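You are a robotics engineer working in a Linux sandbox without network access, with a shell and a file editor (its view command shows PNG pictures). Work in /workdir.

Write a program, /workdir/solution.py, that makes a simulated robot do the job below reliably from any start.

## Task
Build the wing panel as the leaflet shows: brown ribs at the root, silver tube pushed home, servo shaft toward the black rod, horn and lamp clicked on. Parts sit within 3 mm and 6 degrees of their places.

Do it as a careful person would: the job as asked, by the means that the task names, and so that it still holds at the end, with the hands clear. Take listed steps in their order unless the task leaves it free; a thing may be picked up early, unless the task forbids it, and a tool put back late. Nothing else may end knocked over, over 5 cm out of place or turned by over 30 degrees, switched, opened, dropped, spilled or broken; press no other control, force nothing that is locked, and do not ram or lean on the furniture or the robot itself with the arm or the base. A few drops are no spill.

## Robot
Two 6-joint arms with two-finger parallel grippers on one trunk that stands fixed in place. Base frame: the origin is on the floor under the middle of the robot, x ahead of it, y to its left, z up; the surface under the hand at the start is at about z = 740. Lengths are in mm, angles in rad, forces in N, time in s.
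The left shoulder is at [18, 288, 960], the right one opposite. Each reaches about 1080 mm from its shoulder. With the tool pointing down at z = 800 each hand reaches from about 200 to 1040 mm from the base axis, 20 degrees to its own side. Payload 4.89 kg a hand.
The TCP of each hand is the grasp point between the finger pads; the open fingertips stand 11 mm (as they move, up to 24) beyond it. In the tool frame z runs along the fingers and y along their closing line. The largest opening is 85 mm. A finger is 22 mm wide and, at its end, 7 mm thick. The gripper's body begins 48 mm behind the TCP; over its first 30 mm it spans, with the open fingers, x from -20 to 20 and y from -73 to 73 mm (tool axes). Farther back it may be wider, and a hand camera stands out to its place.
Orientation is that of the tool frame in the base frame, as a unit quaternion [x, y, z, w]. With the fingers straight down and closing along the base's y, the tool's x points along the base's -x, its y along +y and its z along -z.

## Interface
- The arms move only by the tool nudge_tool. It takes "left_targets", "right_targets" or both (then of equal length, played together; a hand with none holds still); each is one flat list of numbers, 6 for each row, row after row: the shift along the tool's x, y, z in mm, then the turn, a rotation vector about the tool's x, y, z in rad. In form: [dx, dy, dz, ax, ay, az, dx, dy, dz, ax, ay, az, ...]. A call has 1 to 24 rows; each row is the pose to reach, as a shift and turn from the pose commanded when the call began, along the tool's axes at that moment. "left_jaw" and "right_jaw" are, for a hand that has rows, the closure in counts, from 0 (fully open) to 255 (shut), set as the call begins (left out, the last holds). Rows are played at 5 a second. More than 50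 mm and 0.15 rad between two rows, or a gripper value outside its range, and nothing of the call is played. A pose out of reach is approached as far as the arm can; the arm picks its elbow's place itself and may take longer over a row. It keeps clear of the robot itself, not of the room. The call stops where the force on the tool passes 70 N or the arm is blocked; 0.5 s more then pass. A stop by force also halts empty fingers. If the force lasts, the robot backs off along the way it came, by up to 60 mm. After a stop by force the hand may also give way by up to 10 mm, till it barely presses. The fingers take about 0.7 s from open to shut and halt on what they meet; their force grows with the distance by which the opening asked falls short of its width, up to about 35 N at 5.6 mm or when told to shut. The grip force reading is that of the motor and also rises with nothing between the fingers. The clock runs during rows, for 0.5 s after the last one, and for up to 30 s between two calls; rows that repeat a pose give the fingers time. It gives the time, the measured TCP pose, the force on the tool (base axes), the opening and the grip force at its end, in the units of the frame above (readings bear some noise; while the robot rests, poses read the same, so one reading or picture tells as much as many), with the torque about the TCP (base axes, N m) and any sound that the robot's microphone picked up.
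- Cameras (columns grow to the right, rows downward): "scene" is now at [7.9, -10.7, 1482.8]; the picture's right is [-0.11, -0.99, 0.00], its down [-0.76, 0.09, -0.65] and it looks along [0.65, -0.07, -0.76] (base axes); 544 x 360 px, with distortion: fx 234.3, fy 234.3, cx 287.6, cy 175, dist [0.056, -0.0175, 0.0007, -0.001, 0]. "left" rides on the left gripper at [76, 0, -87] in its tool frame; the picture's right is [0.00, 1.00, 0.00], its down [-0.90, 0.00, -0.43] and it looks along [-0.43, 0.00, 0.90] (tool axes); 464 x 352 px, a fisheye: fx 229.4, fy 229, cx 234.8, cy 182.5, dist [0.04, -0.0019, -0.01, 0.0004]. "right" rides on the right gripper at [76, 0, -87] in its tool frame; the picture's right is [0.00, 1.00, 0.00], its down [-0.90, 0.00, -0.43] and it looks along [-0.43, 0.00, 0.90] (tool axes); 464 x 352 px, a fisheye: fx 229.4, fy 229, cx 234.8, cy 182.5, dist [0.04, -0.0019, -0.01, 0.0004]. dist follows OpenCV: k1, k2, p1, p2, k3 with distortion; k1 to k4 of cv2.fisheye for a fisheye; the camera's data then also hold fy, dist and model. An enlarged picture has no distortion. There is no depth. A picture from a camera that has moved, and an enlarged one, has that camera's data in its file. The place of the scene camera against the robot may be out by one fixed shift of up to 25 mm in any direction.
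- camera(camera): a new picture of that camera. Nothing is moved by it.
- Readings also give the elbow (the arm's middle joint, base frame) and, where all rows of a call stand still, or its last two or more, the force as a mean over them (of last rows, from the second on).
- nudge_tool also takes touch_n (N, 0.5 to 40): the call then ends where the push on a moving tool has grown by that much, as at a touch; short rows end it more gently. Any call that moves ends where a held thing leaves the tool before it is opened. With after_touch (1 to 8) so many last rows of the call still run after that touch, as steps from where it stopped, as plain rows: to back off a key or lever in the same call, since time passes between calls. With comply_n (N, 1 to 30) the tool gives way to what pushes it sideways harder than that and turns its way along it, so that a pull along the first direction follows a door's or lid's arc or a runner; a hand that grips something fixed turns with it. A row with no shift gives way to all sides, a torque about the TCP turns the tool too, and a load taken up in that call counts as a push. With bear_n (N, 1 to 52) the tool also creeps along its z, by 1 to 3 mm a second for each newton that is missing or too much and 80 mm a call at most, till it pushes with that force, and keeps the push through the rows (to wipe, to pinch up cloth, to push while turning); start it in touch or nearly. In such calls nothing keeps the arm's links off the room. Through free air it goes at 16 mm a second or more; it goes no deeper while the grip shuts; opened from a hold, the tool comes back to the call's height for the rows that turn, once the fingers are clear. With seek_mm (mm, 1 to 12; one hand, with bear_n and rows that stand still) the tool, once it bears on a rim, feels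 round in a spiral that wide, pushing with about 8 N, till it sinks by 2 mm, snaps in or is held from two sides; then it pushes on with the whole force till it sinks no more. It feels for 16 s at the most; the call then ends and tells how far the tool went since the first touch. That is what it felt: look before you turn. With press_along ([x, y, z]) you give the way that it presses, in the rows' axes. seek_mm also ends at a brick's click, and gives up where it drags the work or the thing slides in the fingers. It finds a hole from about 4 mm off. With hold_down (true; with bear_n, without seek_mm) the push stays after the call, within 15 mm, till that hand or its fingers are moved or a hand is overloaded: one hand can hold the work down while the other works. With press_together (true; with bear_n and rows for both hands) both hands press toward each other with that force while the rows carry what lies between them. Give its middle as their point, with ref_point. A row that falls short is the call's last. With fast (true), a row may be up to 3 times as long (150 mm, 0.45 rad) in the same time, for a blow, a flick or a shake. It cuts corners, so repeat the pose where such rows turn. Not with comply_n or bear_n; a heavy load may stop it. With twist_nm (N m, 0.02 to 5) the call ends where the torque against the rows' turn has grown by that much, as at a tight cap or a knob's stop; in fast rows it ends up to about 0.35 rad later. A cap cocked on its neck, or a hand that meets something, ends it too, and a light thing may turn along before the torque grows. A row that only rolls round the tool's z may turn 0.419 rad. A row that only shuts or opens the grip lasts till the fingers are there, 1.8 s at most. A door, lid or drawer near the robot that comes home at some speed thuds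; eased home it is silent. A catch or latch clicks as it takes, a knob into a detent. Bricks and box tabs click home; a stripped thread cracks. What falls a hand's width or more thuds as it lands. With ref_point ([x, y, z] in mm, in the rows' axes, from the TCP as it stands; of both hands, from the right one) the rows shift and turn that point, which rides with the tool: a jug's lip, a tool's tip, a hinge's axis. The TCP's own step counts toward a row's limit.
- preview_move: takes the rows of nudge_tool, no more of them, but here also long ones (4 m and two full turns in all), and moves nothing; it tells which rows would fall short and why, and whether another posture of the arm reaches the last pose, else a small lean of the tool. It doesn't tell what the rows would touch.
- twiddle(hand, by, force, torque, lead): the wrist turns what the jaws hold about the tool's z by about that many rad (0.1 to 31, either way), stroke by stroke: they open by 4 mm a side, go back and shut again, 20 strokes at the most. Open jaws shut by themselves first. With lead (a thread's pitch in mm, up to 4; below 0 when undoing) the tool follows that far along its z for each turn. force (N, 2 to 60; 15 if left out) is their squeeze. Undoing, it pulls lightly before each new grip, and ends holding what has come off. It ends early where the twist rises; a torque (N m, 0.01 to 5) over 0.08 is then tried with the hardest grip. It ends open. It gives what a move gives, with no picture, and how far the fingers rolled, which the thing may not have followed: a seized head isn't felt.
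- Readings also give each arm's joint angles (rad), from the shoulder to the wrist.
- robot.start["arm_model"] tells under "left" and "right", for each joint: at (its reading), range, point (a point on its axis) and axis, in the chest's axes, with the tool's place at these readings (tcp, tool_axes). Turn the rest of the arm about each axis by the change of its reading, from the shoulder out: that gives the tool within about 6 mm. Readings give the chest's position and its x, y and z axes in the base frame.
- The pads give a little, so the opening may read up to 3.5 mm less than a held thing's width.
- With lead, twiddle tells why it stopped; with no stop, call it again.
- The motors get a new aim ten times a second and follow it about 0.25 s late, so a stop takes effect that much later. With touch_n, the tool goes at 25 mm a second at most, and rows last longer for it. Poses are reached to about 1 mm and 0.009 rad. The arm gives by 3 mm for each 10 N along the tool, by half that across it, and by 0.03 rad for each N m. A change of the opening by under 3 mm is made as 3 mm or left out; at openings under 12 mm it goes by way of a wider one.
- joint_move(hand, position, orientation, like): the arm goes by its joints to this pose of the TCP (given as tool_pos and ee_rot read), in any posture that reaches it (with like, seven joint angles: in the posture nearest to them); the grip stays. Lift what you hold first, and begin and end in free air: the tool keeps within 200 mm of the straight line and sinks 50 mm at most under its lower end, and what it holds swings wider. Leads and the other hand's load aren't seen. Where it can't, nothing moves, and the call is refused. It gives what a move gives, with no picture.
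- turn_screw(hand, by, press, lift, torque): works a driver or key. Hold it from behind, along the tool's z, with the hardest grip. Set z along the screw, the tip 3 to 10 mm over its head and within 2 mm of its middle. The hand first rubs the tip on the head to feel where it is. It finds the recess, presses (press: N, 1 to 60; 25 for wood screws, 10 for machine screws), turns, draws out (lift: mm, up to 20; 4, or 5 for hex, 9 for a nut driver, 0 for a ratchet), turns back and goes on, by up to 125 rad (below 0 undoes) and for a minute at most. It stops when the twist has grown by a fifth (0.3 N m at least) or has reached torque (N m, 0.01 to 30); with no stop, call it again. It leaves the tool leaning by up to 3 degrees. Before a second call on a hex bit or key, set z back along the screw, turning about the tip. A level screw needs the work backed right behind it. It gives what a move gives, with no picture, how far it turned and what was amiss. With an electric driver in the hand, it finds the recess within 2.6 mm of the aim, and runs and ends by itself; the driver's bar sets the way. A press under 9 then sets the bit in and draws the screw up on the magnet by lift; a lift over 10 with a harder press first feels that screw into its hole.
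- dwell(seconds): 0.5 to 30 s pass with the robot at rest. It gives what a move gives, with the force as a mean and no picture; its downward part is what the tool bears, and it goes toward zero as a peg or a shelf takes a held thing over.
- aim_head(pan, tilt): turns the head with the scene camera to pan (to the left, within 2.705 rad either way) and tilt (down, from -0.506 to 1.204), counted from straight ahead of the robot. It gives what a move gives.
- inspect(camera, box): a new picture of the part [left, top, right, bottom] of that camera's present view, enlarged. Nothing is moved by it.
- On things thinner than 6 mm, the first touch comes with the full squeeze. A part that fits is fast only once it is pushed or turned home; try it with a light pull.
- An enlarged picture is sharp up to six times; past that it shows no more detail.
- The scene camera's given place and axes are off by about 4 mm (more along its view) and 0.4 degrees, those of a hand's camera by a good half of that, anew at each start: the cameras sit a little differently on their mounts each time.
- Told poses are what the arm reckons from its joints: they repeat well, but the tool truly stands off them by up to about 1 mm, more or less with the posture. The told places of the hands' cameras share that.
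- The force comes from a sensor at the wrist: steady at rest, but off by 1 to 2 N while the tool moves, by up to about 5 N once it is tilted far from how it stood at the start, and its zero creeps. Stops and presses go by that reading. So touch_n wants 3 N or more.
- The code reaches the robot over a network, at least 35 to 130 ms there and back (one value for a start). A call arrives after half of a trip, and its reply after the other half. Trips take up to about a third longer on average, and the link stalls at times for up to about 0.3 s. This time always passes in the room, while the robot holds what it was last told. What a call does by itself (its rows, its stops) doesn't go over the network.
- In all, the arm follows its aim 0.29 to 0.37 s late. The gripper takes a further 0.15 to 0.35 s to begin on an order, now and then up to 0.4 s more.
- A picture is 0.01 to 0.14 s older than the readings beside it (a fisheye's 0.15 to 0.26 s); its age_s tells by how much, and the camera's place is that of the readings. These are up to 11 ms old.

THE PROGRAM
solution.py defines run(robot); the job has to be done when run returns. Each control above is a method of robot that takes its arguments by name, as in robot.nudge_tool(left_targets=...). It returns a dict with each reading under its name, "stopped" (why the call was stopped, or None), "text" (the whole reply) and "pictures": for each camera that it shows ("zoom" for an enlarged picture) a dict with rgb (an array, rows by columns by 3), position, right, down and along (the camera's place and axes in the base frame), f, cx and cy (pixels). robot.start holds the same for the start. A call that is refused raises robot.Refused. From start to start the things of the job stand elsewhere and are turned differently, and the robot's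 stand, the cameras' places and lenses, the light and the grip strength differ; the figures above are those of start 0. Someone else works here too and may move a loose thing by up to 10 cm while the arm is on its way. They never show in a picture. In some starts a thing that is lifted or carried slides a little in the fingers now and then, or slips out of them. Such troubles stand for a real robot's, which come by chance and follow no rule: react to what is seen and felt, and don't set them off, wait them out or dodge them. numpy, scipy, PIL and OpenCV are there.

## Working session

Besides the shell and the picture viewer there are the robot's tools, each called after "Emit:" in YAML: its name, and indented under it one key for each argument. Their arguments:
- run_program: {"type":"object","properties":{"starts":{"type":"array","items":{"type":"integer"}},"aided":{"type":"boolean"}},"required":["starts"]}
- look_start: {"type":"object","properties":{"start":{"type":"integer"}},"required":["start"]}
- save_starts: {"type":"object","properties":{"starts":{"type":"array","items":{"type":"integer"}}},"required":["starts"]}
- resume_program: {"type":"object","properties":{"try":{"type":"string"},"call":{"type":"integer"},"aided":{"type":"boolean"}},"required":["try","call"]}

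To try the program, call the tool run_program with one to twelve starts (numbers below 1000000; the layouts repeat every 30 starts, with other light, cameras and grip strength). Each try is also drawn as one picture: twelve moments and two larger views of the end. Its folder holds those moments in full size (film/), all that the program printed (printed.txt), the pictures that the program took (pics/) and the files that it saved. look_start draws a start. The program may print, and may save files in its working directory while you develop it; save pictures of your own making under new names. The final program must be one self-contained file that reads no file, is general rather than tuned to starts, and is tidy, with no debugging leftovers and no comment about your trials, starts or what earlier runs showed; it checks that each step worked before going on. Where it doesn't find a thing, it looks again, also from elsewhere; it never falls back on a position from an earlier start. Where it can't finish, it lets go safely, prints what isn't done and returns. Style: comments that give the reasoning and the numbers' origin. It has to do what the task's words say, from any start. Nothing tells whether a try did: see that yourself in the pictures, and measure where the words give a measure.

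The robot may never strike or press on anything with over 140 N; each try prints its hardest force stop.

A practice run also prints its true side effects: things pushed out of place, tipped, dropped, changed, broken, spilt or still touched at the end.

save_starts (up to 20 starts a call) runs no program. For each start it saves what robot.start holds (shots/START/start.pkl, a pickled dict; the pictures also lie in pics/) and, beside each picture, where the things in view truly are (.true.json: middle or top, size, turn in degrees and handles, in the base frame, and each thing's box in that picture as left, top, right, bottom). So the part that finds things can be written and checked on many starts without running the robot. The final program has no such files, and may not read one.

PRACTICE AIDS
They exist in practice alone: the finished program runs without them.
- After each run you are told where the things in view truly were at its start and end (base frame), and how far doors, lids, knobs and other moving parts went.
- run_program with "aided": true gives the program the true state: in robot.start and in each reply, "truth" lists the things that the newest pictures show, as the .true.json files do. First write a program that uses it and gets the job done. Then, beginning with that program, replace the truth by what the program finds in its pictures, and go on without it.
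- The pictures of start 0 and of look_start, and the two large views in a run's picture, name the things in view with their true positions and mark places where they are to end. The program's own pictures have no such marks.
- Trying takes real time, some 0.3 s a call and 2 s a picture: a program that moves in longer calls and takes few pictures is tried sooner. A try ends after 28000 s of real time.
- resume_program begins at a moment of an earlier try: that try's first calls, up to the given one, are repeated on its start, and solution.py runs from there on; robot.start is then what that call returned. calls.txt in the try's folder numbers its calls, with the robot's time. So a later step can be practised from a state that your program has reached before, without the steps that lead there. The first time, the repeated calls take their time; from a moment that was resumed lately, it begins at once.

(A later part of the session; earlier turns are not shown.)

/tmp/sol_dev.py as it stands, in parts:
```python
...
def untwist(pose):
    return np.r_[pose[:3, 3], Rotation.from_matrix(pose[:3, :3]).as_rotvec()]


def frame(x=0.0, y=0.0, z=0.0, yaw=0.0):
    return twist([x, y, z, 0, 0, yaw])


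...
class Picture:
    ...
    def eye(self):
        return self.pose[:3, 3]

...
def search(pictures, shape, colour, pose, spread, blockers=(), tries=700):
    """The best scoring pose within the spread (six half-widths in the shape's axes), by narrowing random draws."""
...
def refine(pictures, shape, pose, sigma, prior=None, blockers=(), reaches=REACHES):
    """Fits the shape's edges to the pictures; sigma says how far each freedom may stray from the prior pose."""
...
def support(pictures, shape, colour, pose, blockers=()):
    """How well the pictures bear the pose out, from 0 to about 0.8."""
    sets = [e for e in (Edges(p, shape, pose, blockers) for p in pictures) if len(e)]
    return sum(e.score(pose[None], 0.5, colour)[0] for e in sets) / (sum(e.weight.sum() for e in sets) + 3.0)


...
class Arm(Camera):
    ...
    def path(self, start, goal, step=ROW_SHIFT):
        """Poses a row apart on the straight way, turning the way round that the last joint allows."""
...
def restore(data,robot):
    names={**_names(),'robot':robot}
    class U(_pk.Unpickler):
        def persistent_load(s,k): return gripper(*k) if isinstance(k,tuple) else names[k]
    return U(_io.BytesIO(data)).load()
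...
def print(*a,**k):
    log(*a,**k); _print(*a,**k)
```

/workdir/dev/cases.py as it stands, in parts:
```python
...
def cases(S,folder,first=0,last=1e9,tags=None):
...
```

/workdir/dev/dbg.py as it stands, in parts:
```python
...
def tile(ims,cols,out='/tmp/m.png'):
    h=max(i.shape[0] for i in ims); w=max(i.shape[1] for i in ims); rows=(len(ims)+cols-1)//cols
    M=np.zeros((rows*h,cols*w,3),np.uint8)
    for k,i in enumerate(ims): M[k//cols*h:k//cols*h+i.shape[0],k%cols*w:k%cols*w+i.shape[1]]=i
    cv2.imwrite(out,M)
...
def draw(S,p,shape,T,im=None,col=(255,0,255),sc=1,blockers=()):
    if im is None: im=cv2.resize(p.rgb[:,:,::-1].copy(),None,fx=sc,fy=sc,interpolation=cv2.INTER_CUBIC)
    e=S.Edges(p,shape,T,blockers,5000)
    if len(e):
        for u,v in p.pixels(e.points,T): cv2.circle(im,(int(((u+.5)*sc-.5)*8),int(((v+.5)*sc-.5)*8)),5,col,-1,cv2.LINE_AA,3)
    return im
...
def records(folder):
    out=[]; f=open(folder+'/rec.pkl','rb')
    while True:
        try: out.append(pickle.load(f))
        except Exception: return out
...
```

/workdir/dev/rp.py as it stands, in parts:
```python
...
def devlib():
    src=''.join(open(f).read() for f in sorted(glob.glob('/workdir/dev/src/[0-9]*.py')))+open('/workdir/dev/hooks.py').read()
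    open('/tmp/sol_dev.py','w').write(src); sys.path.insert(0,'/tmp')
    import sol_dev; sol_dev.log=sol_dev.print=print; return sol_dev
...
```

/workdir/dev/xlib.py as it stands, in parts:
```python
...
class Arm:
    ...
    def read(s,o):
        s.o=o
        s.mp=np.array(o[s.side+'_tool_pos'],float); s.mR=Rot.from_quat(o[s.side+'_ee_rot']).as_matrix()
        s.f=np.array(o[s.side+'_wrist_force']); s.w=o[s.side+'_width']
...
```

View /tmp/m.png

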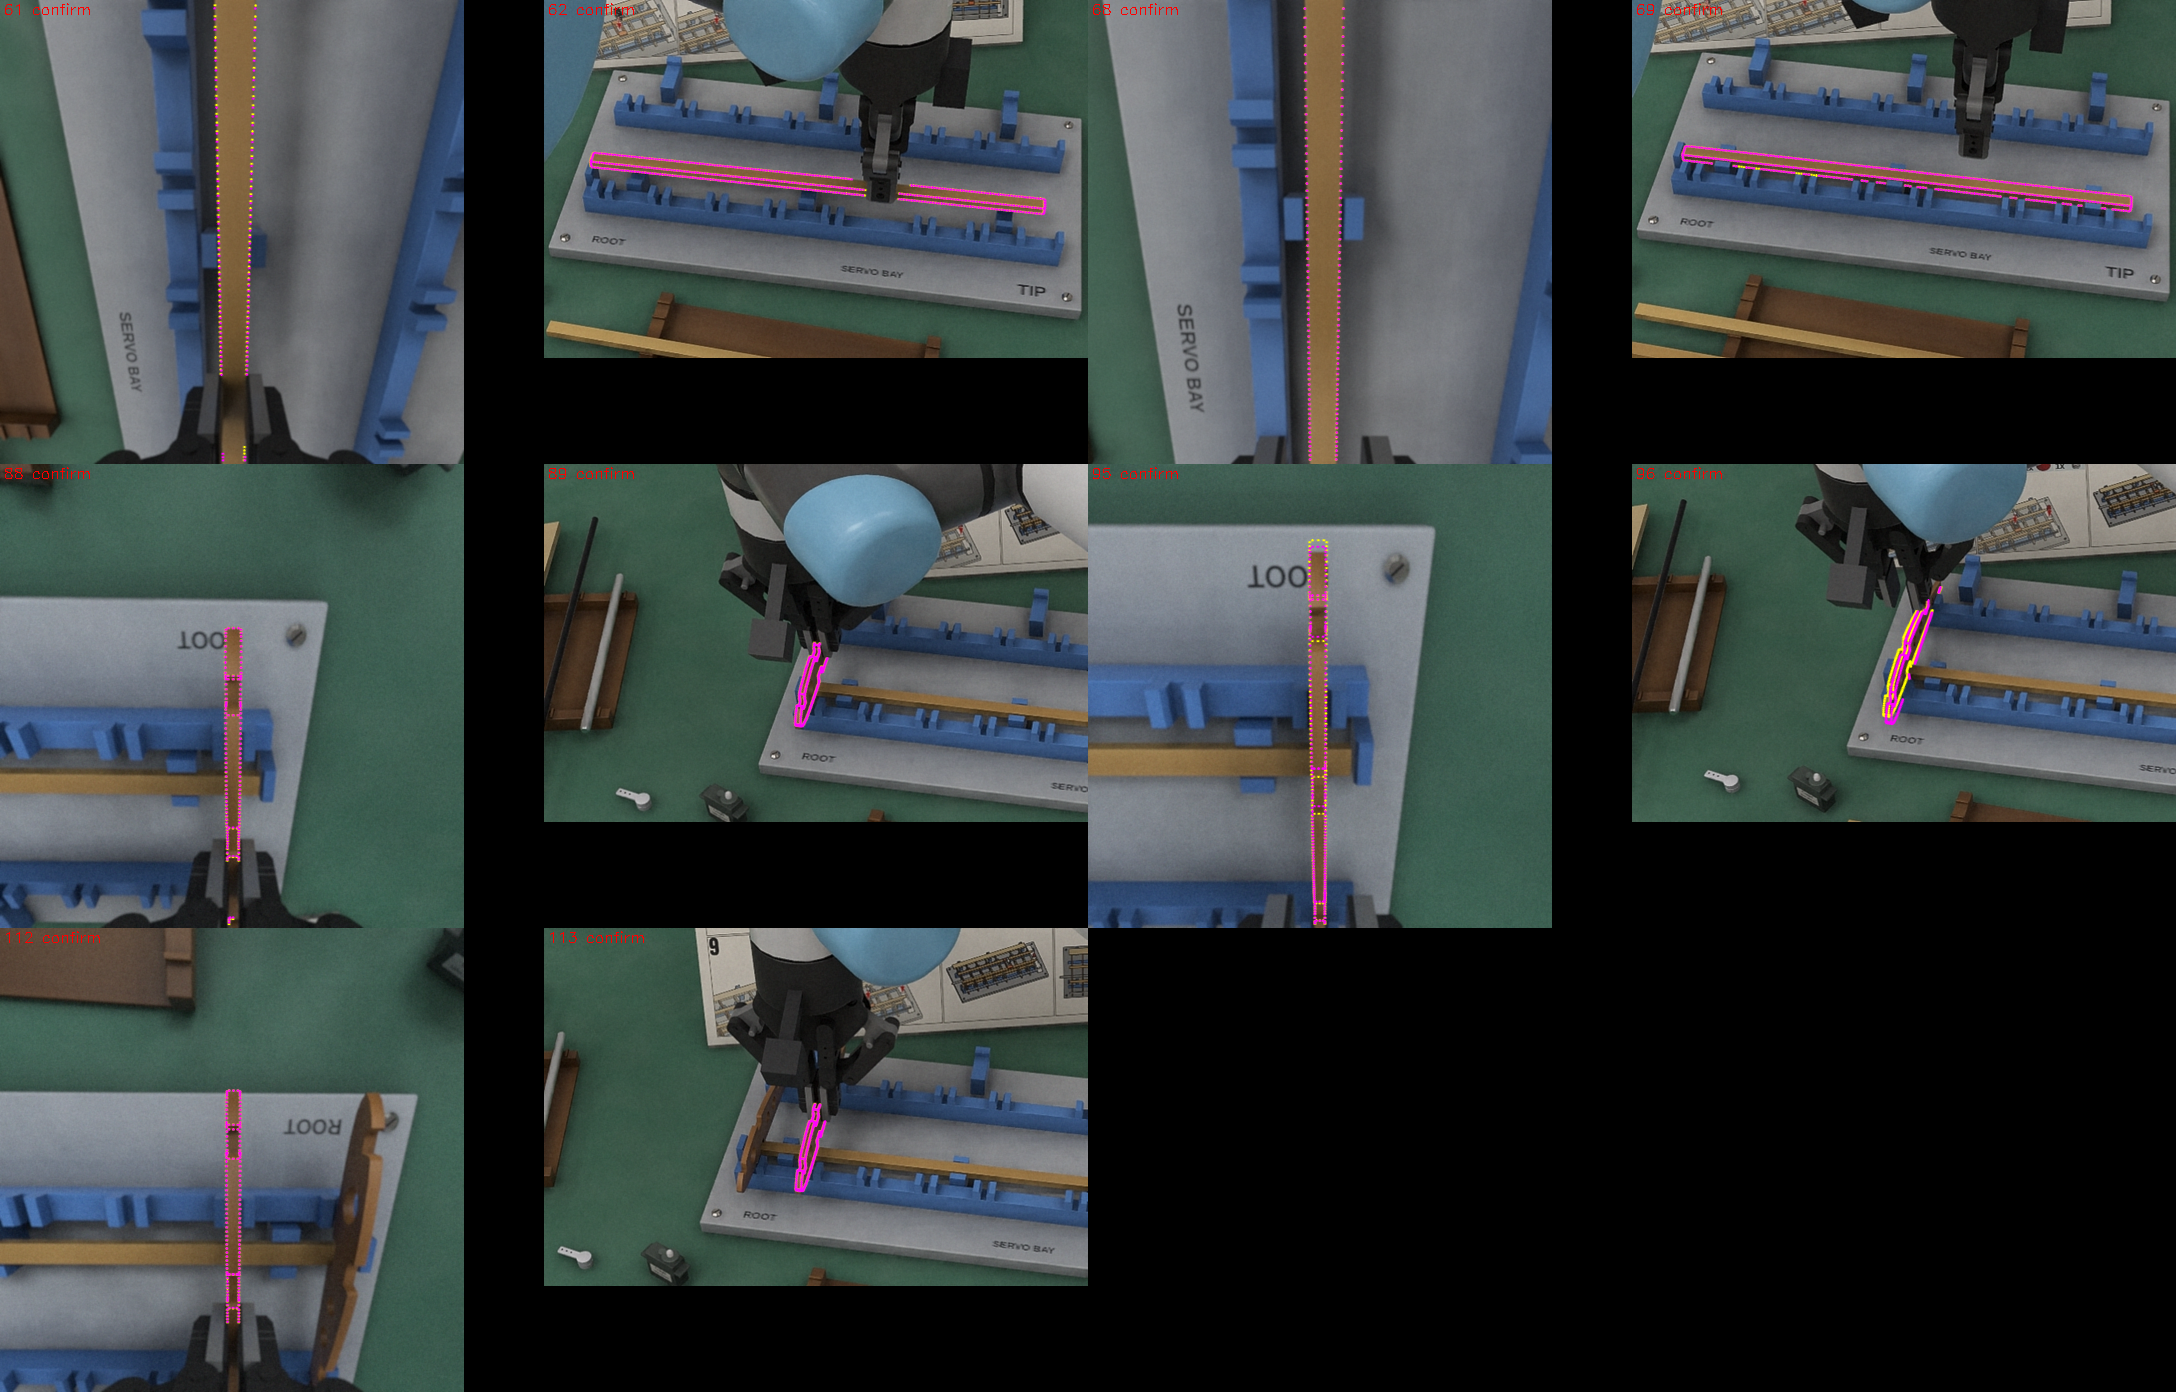

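```bash
cd /workdir; python - <<'E'
import sys; sys.path.insert(0,'dev')
from dbg import *
R=records('runs/020_start8')
print(R[96][2]['truth'][:2] if 'truth' in R[96][2] else R[96][2].keys())
for n in range(60,135):
    name,k,r=R[n]
    t=r.get('truth') or []
    t=t if isinstance(t,list) else t['things']
    s=[(x['name'],x['centre'],x['yaw'],x['size']) for x in t if x['name'] in('spruce spar','plywood rib') and x['centre'][2]>768]
    if s: print(n,name,s)
E
```

```text
[{'name': 'spruce spar', 'centre': [480.0, 103.0, 757.0], 'size': [350.0, 10.0, 6.0], 'yaw': -93.0, 'tilt': 0, 'foot_top_z': [754.0, 760.0]}, {'name': 'spruce spar', 'centre': [514.0, 101.0, 757.0], 'size': [350.0, 10.0, 6.0], 'yaw': -93.0, 'tilt': 0, 'foot_top_z': [754.0, 760.0]}]
60 nudge_tool [('spruce spar', [668.0, 103.0, 787.0], -90.0, [350.0, 10.0, 6.0])]
61 inspect [('spruce spar', [668.0, 103.0, 787.0], -90.0, [350.0, 10.0, 6.0])]
62 inspect [('spruce spar', [668.0, 103.0, 787.0], -90.0, [350.0, 10.0, 6.0])]
63 nudge_tool [('spruce spar', [668.0, 102.0, 784.0], -90.0, [350.0, 10.0, 6.0])]
64 nudge_tool [('spruce spar', [668.0, 101.0, 773.0], -90.0, [350.0, 10.0, 6.0])]
65 nudge_tool [('spruce spar', [668.0, 101.0, 773.0], -90.0, [350.0, 10.0, 6.0])]
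66 nudge_tool [('spruce spar', [668.0, 101.0, 773.0], -90.0, [350.0, 10.0, 6.0])]
67 nudge_tool [('spruce spar', [668.0, 101.0, 773.0], -90.0, [350.0, 10.0, 6.0])]
68 inspect [('spruce spar', [668.0, 101.0, 773.0], -90.0, [350.0, 10.0, 6.0])]
69 inspect [('spruce spar', [668.0, 101.0, 773.0], -90.0, [350.0, 10.0, 6.0])]
70 nudge_tool [('spruce spar', [668.0, 101.0, 773.0], -90.0, [350.0, 10.0, 6.0])]
71 nudge_tool [('spruce spar', [668.0, 101.0, 773.0], -90.0, [350.0, 10.0, 6.0])]
72 joint_move [('spruce spar', [668.0, 101.0, 773.0], -90.0, [350.0, 10.0, 6.0])]
73 nudge_tool [('spruce spar', [668.0, 101.0, 773.0], -90.0, [350.0, 10.0, 6.0])]
74 nudge_tool [('spruce spar', [668.0, 101.0, 773.0], -90.0, [350.0, 10.0, 6.0])]
75 inspect [('spruce spar', [668.0, 101.0, 773.0], -90.0, [350.0, 10.0, 6.0])]
76 joint_move [('spruce spar', [668.0, 101.0, 773.0], -90.0, [350.0, 10.0, 6.0])]
77 nudge_tool [('spruce spar', [668.0, 101.0, 773.0], -90.0, [350.0, 10.0, 6.0])]
78 nudge_tool [('spruce spar', [668.0, 101.0, 773.0], -90.0, [350.0, 10.0, 6.0])]
79 nudge_tool [('spruce spar', [668.0, 101.0, 773.0], -90.0, [350.0, 10.0, 6.0])]
80 nudge_tool [('spruce spar', [668.0, 101.0, 773.0], -90.0, [350.0, 10.0, 6.0])]
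81 nudge_tool [('spruce spar', [668.0, 101.0, 773.0], -90.0, [350.0, 10.0, 6.0])]
82 nudge_tool [('spruce spar', [668.0, 101.0, 773.0], -90.0, [350.0, 10.0, 6.0]), ('plywood rib', [747.0, -181.0, 784.0], -86.0, [4.0, 170.0, 28.0])]
83 nudge_tool [('spruce spar', [668.0, 101.0, 773.0], -90.0, [350.0, 10.0, 6.0]), ('plywood rib', [747.0, -181.0, 813.0], -86.0, [4.0, 170.0, 28.0])]
84 joint_move [('spruce spar', [668.0, 101.0, 773.0], -90.0, [350.0, 10.0, 6.0]), ('plywood rib', [747.0, -181.0, 813.0], -86.0, [4.0, 170.0, 28.0])]
85 nudge_tool [('spruce spar', [668.0, 101.0, 773.0], -90.0, [350.0, 10.0, 6.0]), ('plywood rib', [691.0, 265.0, 814.0], -89.0, [4.0, 170.0, 28.0])]
86 nudge_tool [('spruce spar', [668.0, 101.0, 773.0], -90.0, [350.0, 10.0, 6.0]), ('plywood rib', [691.0, 265.0, 807.0], -89.0, [4.0, 170.0, 28.0])]
87 nudge_tool [('spruce spar', [668.0, 101.0, 773.0], -90.0, [350.0, 10.0, 6.0]), ('plywood rib', [691.0, 265.0, 800.0], -89.0, [4.0, 170.0, 28.0])]
88 inspect [('spruce spar', [668.0, 101.0, 773.0], -90.0, [350.0, 10.0, 6.0]), ('plywood rib', [691.0, 265.0, 800.0], -89.0, [4.0, 170.0, 28.0])]
89 inspect [('spruce spar', [668.0, 101.0, 773.0], -90.0, [350.0, 10.0, 6.0]), ('plywood rib', [691.0, 265.0, 800.0], -89.0, [4.0, 170.0, 28.0])]
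90 nudge_tool [('spruce spar', [668.0, 101.0, 773.0], -90.0, [350.0, 10.0, 6.0]), ('plywood rib', [690.0, 265.0, 796.0], -90.0, [4.0, 170.0, 28.0])]
91 nudge_tool [('spruce spar', [669.0, 115.0, 833.0], -90.0, [350.0, 10.0, 6.0]), ('plywood rib', [689.0, 265.0, 784.0], -90.0, [4.0, 170.0, 28.0])]
92 nudge_tool [('spruce spar', [668.0, 101.0, 773.0], -90.0, [350.0, 10.0, 6.0]), ('plywood rib', [690.0, 265.0, 789.0], -90.0, [4.0, 170.0, 28.0])]
93 nudge_tool [('spruce spar', [668.0, 101.0, 773.0], -90.0, [350.0, 10.0, 6.0]), ('plywood rib', [690.0, 265.0, 789.0], -90.0, [4.0, 170.0, 28.0])]
94 nudge_tool [('spruce spar', [668.0, 101.0, 773.0], -90.0, [350.0, 10.0, 6.0]), ('plywood rib', [690.0, 265.0, 789.0], -90.0, [4.0, 170.0, 28.0])]
95 inspect [('spruce spar', [668.0, 101.0, 773.0], -90.0, [350.0, 10.0, 6.0]), ('plywood rib', [690.0, 265.0, 789.0], -90.0, [4.0, 170.0, 28.0])]
96 inspect [('spruce spar', [668.0, 101.0, 773.0], -90.0, [350.0, 10.0, 6.0]), ('plywood rib', [690.0, 265.0, 789.0], -90.0, [4.0, 170.0, 28.0])]
97 joint_move [('spruce spar', [668.0, 101.0, 773.0], -90.0, [350.0, 10.0, 6.0]), ('plywood rib', [690.0, 265.0, 789.0], -90.0, [4.0, 170.0, 28.0])]
98 nudge_tool [('spruce spar', [668.0, 101.0, 773.0], -90.0, [350.0, 10.0, 6.0]), ('plywood rib', [690.0, 265.0, 789.0], -90.0, [4.0, 170.0, 28.0])]
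99 nudge_tool [('spruce spar', [668.0, 101.0, 773.0], -90.0, [350.0, 10.0, 6.0]), ('plywood rib', [690.0, 265.0, 789.0], -90.0, [4.0, 170.0, 28.0])]
100 inspect [('spruce spar', [668.0, 101.0, 773.0], -90.0, [350.0, 10.0, 6.0]), ('plywood rib', [690.0, 265.0, 789.0], -90.0, [4.0, 170.0, 28.0])]
101 joint_move [('spruce spar', [668.0, 101.0, 773.0], -90.0, [350.0, 10.0, 6.0]), ('plywood rib', [690.0, 265.0, 789.0], -90.0, [4.0, 170.0, 28.0])]
102 nudge_tool [('spruce spar', [668.0, 101.0, 773.0], -90.0, [350.0, 10.0, 6.0]), ('plywood rib', [690.0, 265.0, 789.0], -90.0, [4.0, 170.0, 28.0])]
103 nudge_tool [('spruce spar', [668.0, 101.0, 773.0], -90.0, [350.0, 10.0, 6.0]), ('plywood rib', [690.0, 265.0, 789.0], -90.0, [4.0, 170.0, 28.0])]
104 nudge_tool [('spruce spar', [668.0, 101.0, 773.0], -90.0, [350.0, 10.0, 6.0]), ('plywood rib', [690.0, 265.0, 789.0], -90.0, [4.0, 170.0, 28.0])]
105 nudge_tool [('spruce spar', [668.0, 101.0, 773.0], -90.0, [350.0, 10.0, 6.0]), ('plywood rib', [690.0, 265.0, 789.0], -90.0, [4.0, 170.0, 28.0])]
106 nudge_tool [('spruce spar', [668.0, 101.0, 773.0], -90.0, [350.0, 10.0, 6.0]), ('plywood rib', [690.0, 265.0, 789.0], -90.0, [4.0, 170.0, 28.0])]
107 nudge_tool [('spruce spar', [668.0, 101.0, 773.0], -90.0, [350.0, 10.0, 6.0]), ('plywood rib', [754.0, -271.0, 784.0], -86.0, [4.0, 170.0, 28.0]), ('plywood rib', [690.0, 265.0, 789.0], -90.0, [4.0, 170.0, 28.0])]
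108 nudge_tool [('spruce spar', [668.0, 101.0, 773.0], -90.0, [350.0, 10.0, 6.0]), ('plywood rib', [754.0, -271.0, 800.0], -86.0, [4.0, 170.0, 28.0]), ('plywood rib', [690.0, 265.0, 789.0], -90.0, [4.0, 170.0, 28.0])]
109 joint_move [('spruce spar', [668.0, 101.0, 773.0], -90.0, [350.0, 10.0, 6.0]), ('plywood rib', [754.0, -271.0, 800.0], -86.0, [4.0, 170.0, 28.0]), ('plywood rib', [690.0, 265.0, 789.0], -90.0, [4.0, 170.0, 28.0])]
110 nudge_tool [('spruce spar', [668.0, 101.0, 773.0], -90.0, [350.0, 10.0, 6.0]), ('plywood rib', [690.0, 220.0, 807.0], -90.0, [4.0, 170.0, 28.0]), ('plywood rib', [690.0, 265.0, 789.0], -90.0, [4.0, 170.0, 28.0])]
111 nudge_tool [('spruce spar', [668.0, 101.0, 773.0], -90.0, [350.0, 10.0, 6.0]), ('plywood rib', [690.0, 220.0, 801.0], -90.0, [4.0, 170.0, 28.0]), ('plywood rib', [690.0, 265.0, 789.0], -90.0, [4.0, 170.0, 28.0])]
112 inspect [('spruce spar', [668.0, 101.0, 773.0], -90.0, [350.0, 10.0, 6.0]), ('plywood rib', [690.0, 220.0, 801.0], -90.0, [4.0, 170.0, 28.0]), ('plywood rib', [690.0, 265.0, 789.0], -90.0, [4.0, 170.0, 28.0])]
113 inspect [('spruce spar', [668.0, 101.0, 773.0], -90.0, [350.0, 10.0, 6.0]), ('plywood rib', [690.0, 220.0, 801.0], -90.0, [4.0, 170.0, 28.0]), ('plywood rib', [690.0, 265.0, 789.0], -90.0, [4.0, 170.0, 28.0])]
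114 nudge_tool [('spruce spar', [668.0, 101.0, 773.0], -90.0, [350.0, 10.0, 6.0]), ('plywood rib', [690.0, 220.0, 797.0], -90.0, [4.0, 170.0, 28.0]), ('plywood rib', [690.0, 265.0, 789.0], -90.0, [4.0, 170.0, 28.0])]
115 nudge_tool [('spruce spar', [668.0, 101.0, 773.0], -90.0, [350.0, 10.0, 6.0]), ('plywood rib', [690.0, 220.0, 790.0], -90.0, [4.0, 170.0, 28.0]), ('plywood rib', [690.0, 265.0, 789.0], -90.0, [4.0, 170.0, 28.0])]
116 nudge_tool [('spruce spar', [668.0, 101.0, 773.0], -90.0, [350.0, 10.0, 6.0]), ('plywood rib', [690.0, 220.0, 790.0], -90.0, [4.0, 170.0, 28.0]), ('plywood rib', [690.0, 265.0, 789.0], -90.0, [4.0, 170.0, 28.0])]
117 nudge_tool [('spruce spar', [668.0, 101.0, 773.0], -90.0, [350.0, 10.0, 6.0]), ('plywood rib', [691.0, 220.0, 790.0], -90.0, [4.0, 170.0, 28.0]), ('plywood rib', [691.0, 265.0, 789.0], -90.0, [4.0, 170.0, 28.0])]
118 nudge_tool [('spruce spar', [668.0, 101.0, 773.0], -90.0, [350.0, 10.0, 6.0]), ('plywood rib', [689.0, 220.0, 790.0], -90.0, [4.0, 170.0, 28.0]), ('plywood rib', [690.0, 265.0, 789.0], -90.0, [4.0, 170.0, 28.0])]
119 nudge_tool [('spruce spar', [668.0, 101.0, 773.0], -90.0, [350.0, 10.0, 6.0]), ('plywood rib', [689.0, 220.0, 790.0], -90.0, [4.0, 170.0, 28.0]), ('plywood rib', [690.0, 265.0, 789.0], -90.0, [4.0, 170.0, 28.0])]
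120 nudge_tool [('spruce spar', [668.0, 101.0, 773.0], -90.0, [350.0, 10.0, 6.0]), ('plywood rib', [690.0, 220.0, 790.0], -90.0, [4.0, 170.0, 28.0]), ('plywood rib', [691.0, 265.0, 789.0], -90.0, [4.0, 170.0, 28.0])]
121 nudge_tool [('spruce spar', [668.0, 101.0, 773.0], -90.0, [350.0, 10.0, 6.0]), ('plywood rib', [690.0, 220.0, 790.0], -90.0, [4.0, 170.0, 28.0]), ('plywood rib', [691.0, 265.0, 789.0], -90.0, [4.0, 170.0, 28.0])]
122 nudge_tool [('spruce spar', [668.0, 101.0, 773.0], -90.0, [350.0, 10.0, 6.0]), ('plywood rib', [690.0, 220.0, 790.0], -90.0, [4.0, 170.0, 28.0]), ('plywood rib', [691.0, 265.0, 789.0], -90.0, [4.0, 170.0, 28.0])]
123 nudge_tool [('spruce spar', [668.0, 101.0, 773.0], -90.0, [350.0, 10.0, 6.0]), ('plywood rib', [690.0, 220.0, 790.0], -90.0, [4.0, 170.0, 28.0]), ('plywood rib', [691.0, 265.0, 789.0], -90.0, [4.0, 170.0, 28.0])]
124 nudge_tool [('spruce spar', [668.0, 101.0, 773.0], -90.0, [350.0, 10.0, 6.0]), ('plywood rib', [691.0, 220.0, 790.0], -90.0, [4.0, 170.0, 28.0]), ('plywood rib', [691.0, 265.0, 789.0], -90.0, [4.0, 170.0, 28.0])]
125 nudge_tool [('spruce spar', [668.0, 101.0, 773.0], -90.0, [350.0, 10.0, 6.0]), ('plywood rib', [692.0, 220.0, 790.0], -90.0, [4.0, 170.0, 28.0]), ('plywood rib', [691.0, 265.0, 789.0], -90.0, [4.0, 170.0, 28.0])]
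126 nudge_tool [('spruce spar', [668.0, 101.0, 773.0], -90.0, [350.0, 10.0, 6.0]), ('plywood rib', [688.0, 220.0, 790.0], -90.0, [4.0, 170.0, 28.0]), ('plywood rib', [691.0, 265.0, 789.0], -90.0, [4.0, 170.0, 28.0])]
127 nudge_tool [('spruce spar', [668.0, 101.0, 773.0], -90.0, [350.0, 10.0, 6.0]), ('plywood rib', [688.0, 220.0, 790.0], -90.0, [4.0, 170.0, 28.0]), ('plywood rib', [690.0, 265.0, 789.0], -90.0, [4.0, 170.0, 28.0])]
128 nudge_tool [('spruce spar', [668.0, 101.0, 773.0], -90.0, [350.0, 10.0, 6.0]), ('plywood rib', [688.0, 220.0, 800.0], -90.0, [4.0, 170.0, 28.0]), ('plywood rib', [690.0, 265.0, 789.0], -90.0, [4.0, 170.0, 28.0])]
129 nudge_tool [('spruce spar', [668.0, 101.0, 773.0], -90.0, [350.0, 10.0, 6.0]), ('plywood rib', [690.0, 220.0, 800.0], -90.0, [4.0, 170.0, 28.0]), ('plywood rib', [690.0, 265.0, 789.0], -90.0, [4.0, 170.0, 28.0])]
130 inspect [('spruce spar', [668.0, 101.0, 773.0], -90.0, [350.0, 10.0, 6.0]), ('plywood rib', [690.0, 220.0, 800.0], -90.0, [4.0, 170.0, 28.0]), ('plywood rib', [690.0, 265.0, 789.0], -90.0, [4.0, 170.0, 28.0])]
131 inspect [('spruce spar', [668.0, 101.0, 773.0], -90.0, [350.0, 10.0, 6.0]), ('plywood rib', [690.0, 220.0, 800.0], -90.0, [4.0, 170.0, 28.0]), ('plywood rib', [690.0, 265.0, 789.0], -90.0, [4.0, 170.0, 28.0])]
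132 nudge_tool [('spruce spar', [668.0, 101.0, 773.0], -90.0, [350.0, 10.0, 6.0]), ('plywood rib', [690.0, 220.0, 796.0], -90.0, [4.0, 170.0, 28.0]), ('plywood rib', [690.0, 265.0, 789.0], -90.0, [4.0, 170.0, 28.0])]
133 nudge_tool [('spruce spar', [668.0, 101.0, 773.0], -90.0, [350.0, 10.0, 6.0]), ('plywood rib', [690.0, 220.0, 790.0], -90.0, [4.0, 170.0, 28.0]), ('plywood rib', [690.0, 265.0, 789.0], -90.0, [4.0, 170.0, 28.0])]
134 nudge_tool [('spruce spar', [668.0, 101.0, 773.0], -90.0, [350.0, 10.0, 6.0]), ('plywood rib', [691.0, 220.0, 790.0], -90.0, [4.0, 170.0, 28.0]), ('plywood rib', [691.0, 265.0, 789.0], -90.0, [4.0, 170.0, 28.0])]
```

```bash
cd /workdir; cat > /tmp/a.py <<'E'
import sys; sys.path.insert(0,'/workdir/dev')
from cases import *
S=devlib(); ims=[]
for tag,pictures,items,extra in cases(S,'runs/020_start8',85,113,['confirm']):
    p=pictures[0]; im=draw(S,p,S.JIG,np.eye(4),None,(0,255,255),1.6); im=draw(S,p,S.SPAR,S.frame(0,-164,30,np.pi/2),im,(255,0,255),1.6); ims.append(im)
    pose=S.search([p],S.COMBS,'blue',np.eye(4),(6,6,4,0,0,0.012)); print(S.untwist(pose)*S.DEG)
    pose=S.refine([p],S.JIG,pose,(5,5,5,.001,.001,.01)); print(S.untwist(pose)*S.DEG, S.support([p],S.COMBS,'blue',pose),S.support([p],S.COMBS,'blue',np.eye(4)))
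tile(ims,3)
for st in (8,1,2,3,4,5):
    f=sorted(glob.glob(f'runs/020_start{st}/state_*.pkl'),key=lambda f:int(f.split('_')[-1][:-4]))[0]
    b=S.restore(open(f,'rb').read(),None)
    t=[x for r in records(f'runs/020_start{st}')[:30] for x in (r[2].get('truth') or []) if 'jig' in x['name']]
    print(st,t[0]['centre'] if t else None,[(S.untwist(a.jig)*S.DEG,S.untwist(a.mount)*S.DEG) for a in b.arms])
E
python /tmp/a.py
```

```text
[ 3.35  0.04  0.33  0.    0.   -0.14]
[ 3.1   0.01 -0.02 -0.01 -0.01 -0.03] 0.441398740935312 0.2504266772076791
[2.93 0.15 0.86 0.   0.   0.07]
[ 3.12  0.02 -0.09 -0.   -0.01  0.05] 0.41344172839407395 0.24439894848701643
[3.2  0.03 0.56 0.   0.   0.12]
[ 3.12 -0.02 -0.11  0.    0.01  0.08] 0.3395629568744616 0.19490141585597975
8 None [(array([668.3 , 265.64, 738.76,   0.03,  -0.05,   0.05]), array([-0.56, -2.19,  1.66,  0.28,  0.28, -0.14])), (array([666.04, 264.56, 739.51,   0.07,  -0.03,   0.5 ]), array([ 0.29, -0.75,  2.4 ,  0.21,  0.08, -0.43]))]
1 None [(array([668.89, 214.93, 739.08,  -0.  ,   0.03,  -0.17]), array([-0.09,  0.81,  3.31, -0.06, -0.02,  0.41])), (array([668.58, 215.61, 738.67,   0.07,   0.08,  -0.29]), array([ 1.3 ,  1.48, -0.89, -0.03, -0.08,  0.19]))]
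2 None [(array([667.24, 115.85, 739.31,  -0.06,  -0.07,   0.5 ]), array([-1.06, -0.67, -3.93,  0.27,  0.26, -0.42])), (array([669.6 , 114.73, 739.28,   0.04,  -0.07,  -0.13]), array([ 0.27,  1.15, -2.65, -0.01, -0.13,  0.04]))]
3 None [(array([668.  , 215.1 , 739.71,   0.11,  -0.06,  -0.  ]), array([-0.2 , -0.92, -5.07,  0.12, -0.14, -0.12])), (array([666.41, 216.81, 739.05,   0.06,   0.03,   0.22]), array([-0.82, -0.17,  0.01, -0.1 ,  0.14, -0.02]))]
4 None [(array([617.48, 164.75, 738.51,  -0.09,  -0.14,  -0.15]), array([ 0.14,  0.46,  3.28, -0.16,  0.21, -0.22])), (array([618.79, 164.86, 739.55,   0.05,  -0.11,  -0.15]), array([ 0.55,  2.43, -1.37, -0.07, -0.09,  0.13]))]
5 None [(array([667.78, 264.13, 739.36,   0.06,  -0.  ,   0.07]), array([-0.37,  0.11,  0.48,  0.48,  0.02, -0.36])), (array([667.56, 264.87, 739.72,   0.1 ,   0.11,   0.03]), array([ 0.27, -1.76,  4.73,  0.07, -0.03, -0.17]))]
```

View /tmp/m.png

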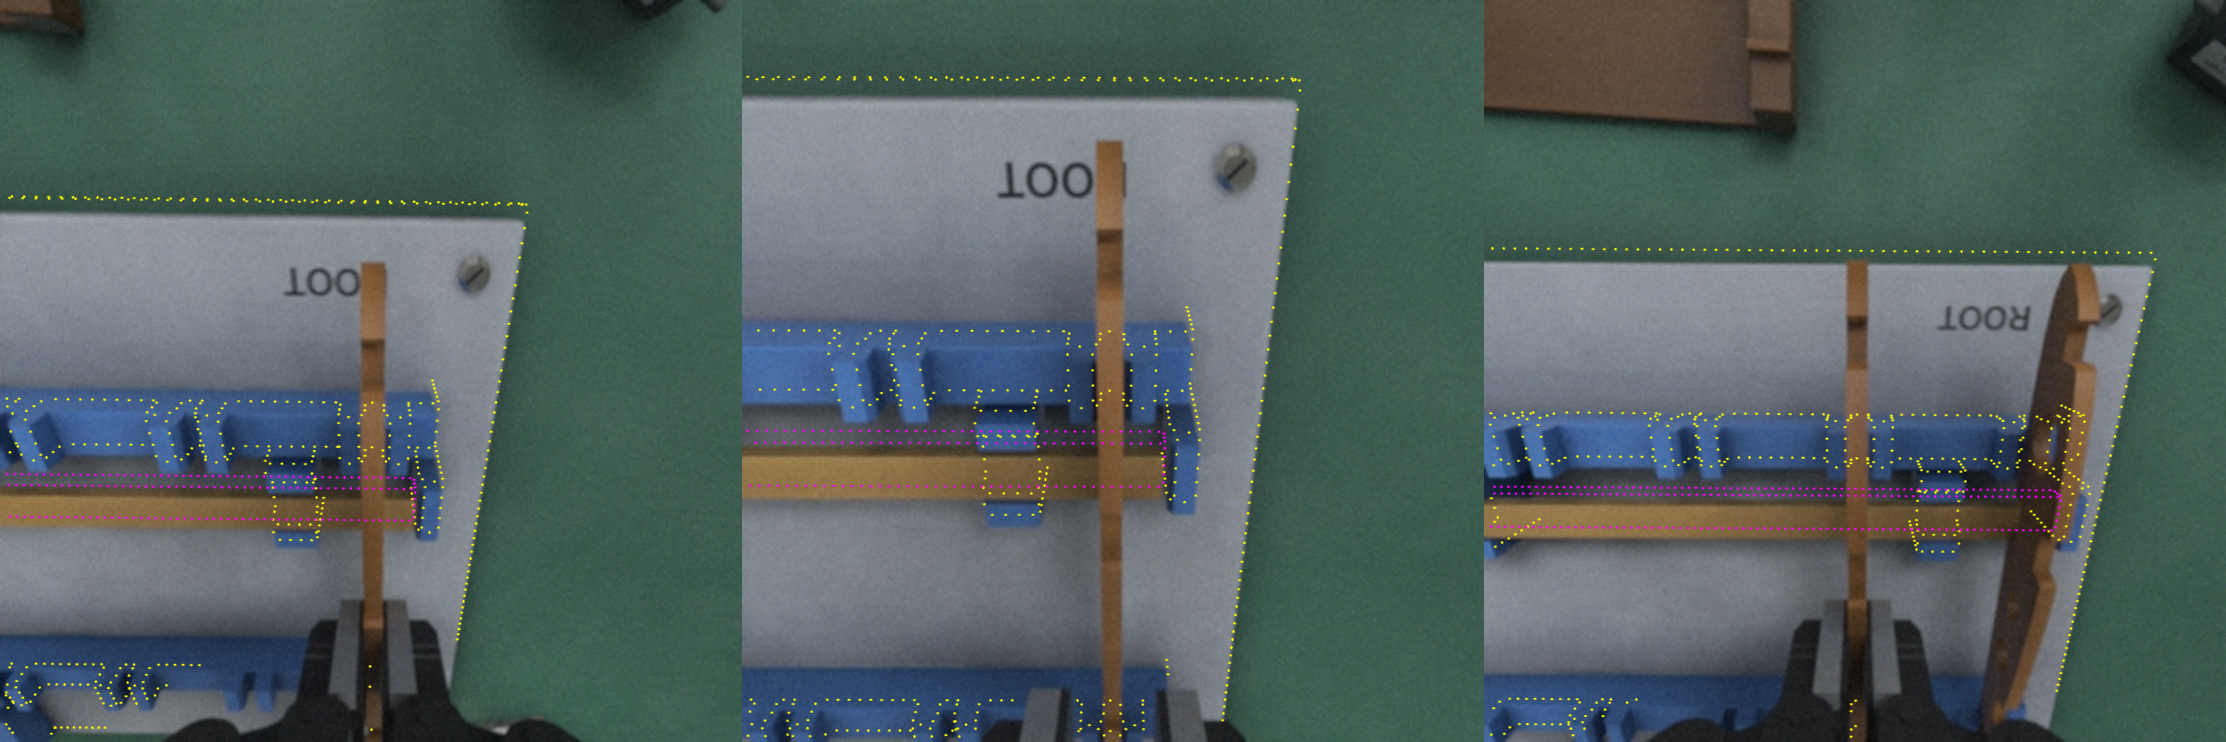

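```bash
cd /workdir; cat > dev/changes.py <<'E'
"""changes.py folder first last [side]: prints, call by call, the things whose true pose changed"""
import sys; sys.path.insert(0,'/workdir/dev')
from dbg import *
R=records(sys.argv[1]); known=[]
for n in range(0,min(len(R),int(sys.argv[3])+1)):
    name,k,r=R[n]; t=r.get('truth') or []; out=[]
    for x in t:
        key=(x['name'],np.array(x['centre']),x['yaw'],x['tilt'])
        if not any(a==key[0] and np.abs(c-key[1]).max()<1.5 and abs((y-key[2]+180)%360-180)<2 and abs(ti-key[3])<2 for a,c,y,ti in known):
            known.append(key); out.append(f"{x['name']} {[int(v) for v in x['centre']]} y{x['yaw']:.0f} t{x['tilt']}")
    if out and n>=int(sys.argv[2]):
        side='left' if 'left_targets' in k or k.get('hand')=='left' else 'right'
        print(n,name[:5],r.get('clock'),side[0],r.get(side+'_tool_pos'),r.get(side+'_width'),(r.get('stopped') or '')[:30],'|','; '.join(out)[:260])
E
python dev/changes.py runs/020_start2 326 356; python dev/cases.py runs/020_start2 326 352 3 1.3
```

```text
339 nudge 419.3 l [635.4, 388.2, 774.4] 25.2  | trailing edge strip [680, 388, 756] y0 t5
341 nudge 421.2 l [635.4, 388.1, 799.5] 25.2  | trailing edge strip [680, 388, 781] y0 t5
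342 nudge 422.4 l [635.6, 388.1, 833.5] 25.2  | trailing edge strip [680, 388, 806] y0 t8
344 nudge 426.6 l [789.8, 4.2, 834.5] 24.7  | trailing edge strip [790, -40, 807] y-89 t8
345 nudge 427.8 l [789.8, 4.2, 810.6] 25.2  | trailing edge strip [790, -40, 786] y-89 t5
346 nudge 428.8 l [790.2, 3.9, 805.6] 25.2  | trailing edge strip [791, -40, 782] y-90 t4
349 nudge 430.3 l [790.8, 3.8, 805.0] 25.2  | trailing edge strip [791, -42, 784] y-90 t3
352 nudge 431.8 l [790.3, 3.7, 801.1] 25.2  | trailing edge strip [790, -42, 780] y-90 t3
353 nudge 433.8 l [790.9, 3.8, 794.6] 25.2 stopped in row 7 (left hand):  | trailing edge strip [791, -42, 774] y-90 t3
356 nudge 437.2 l [790.0, 4.0, 794.7] 25.2  | plywood rib [692, 115, 784] y-90 t0
```

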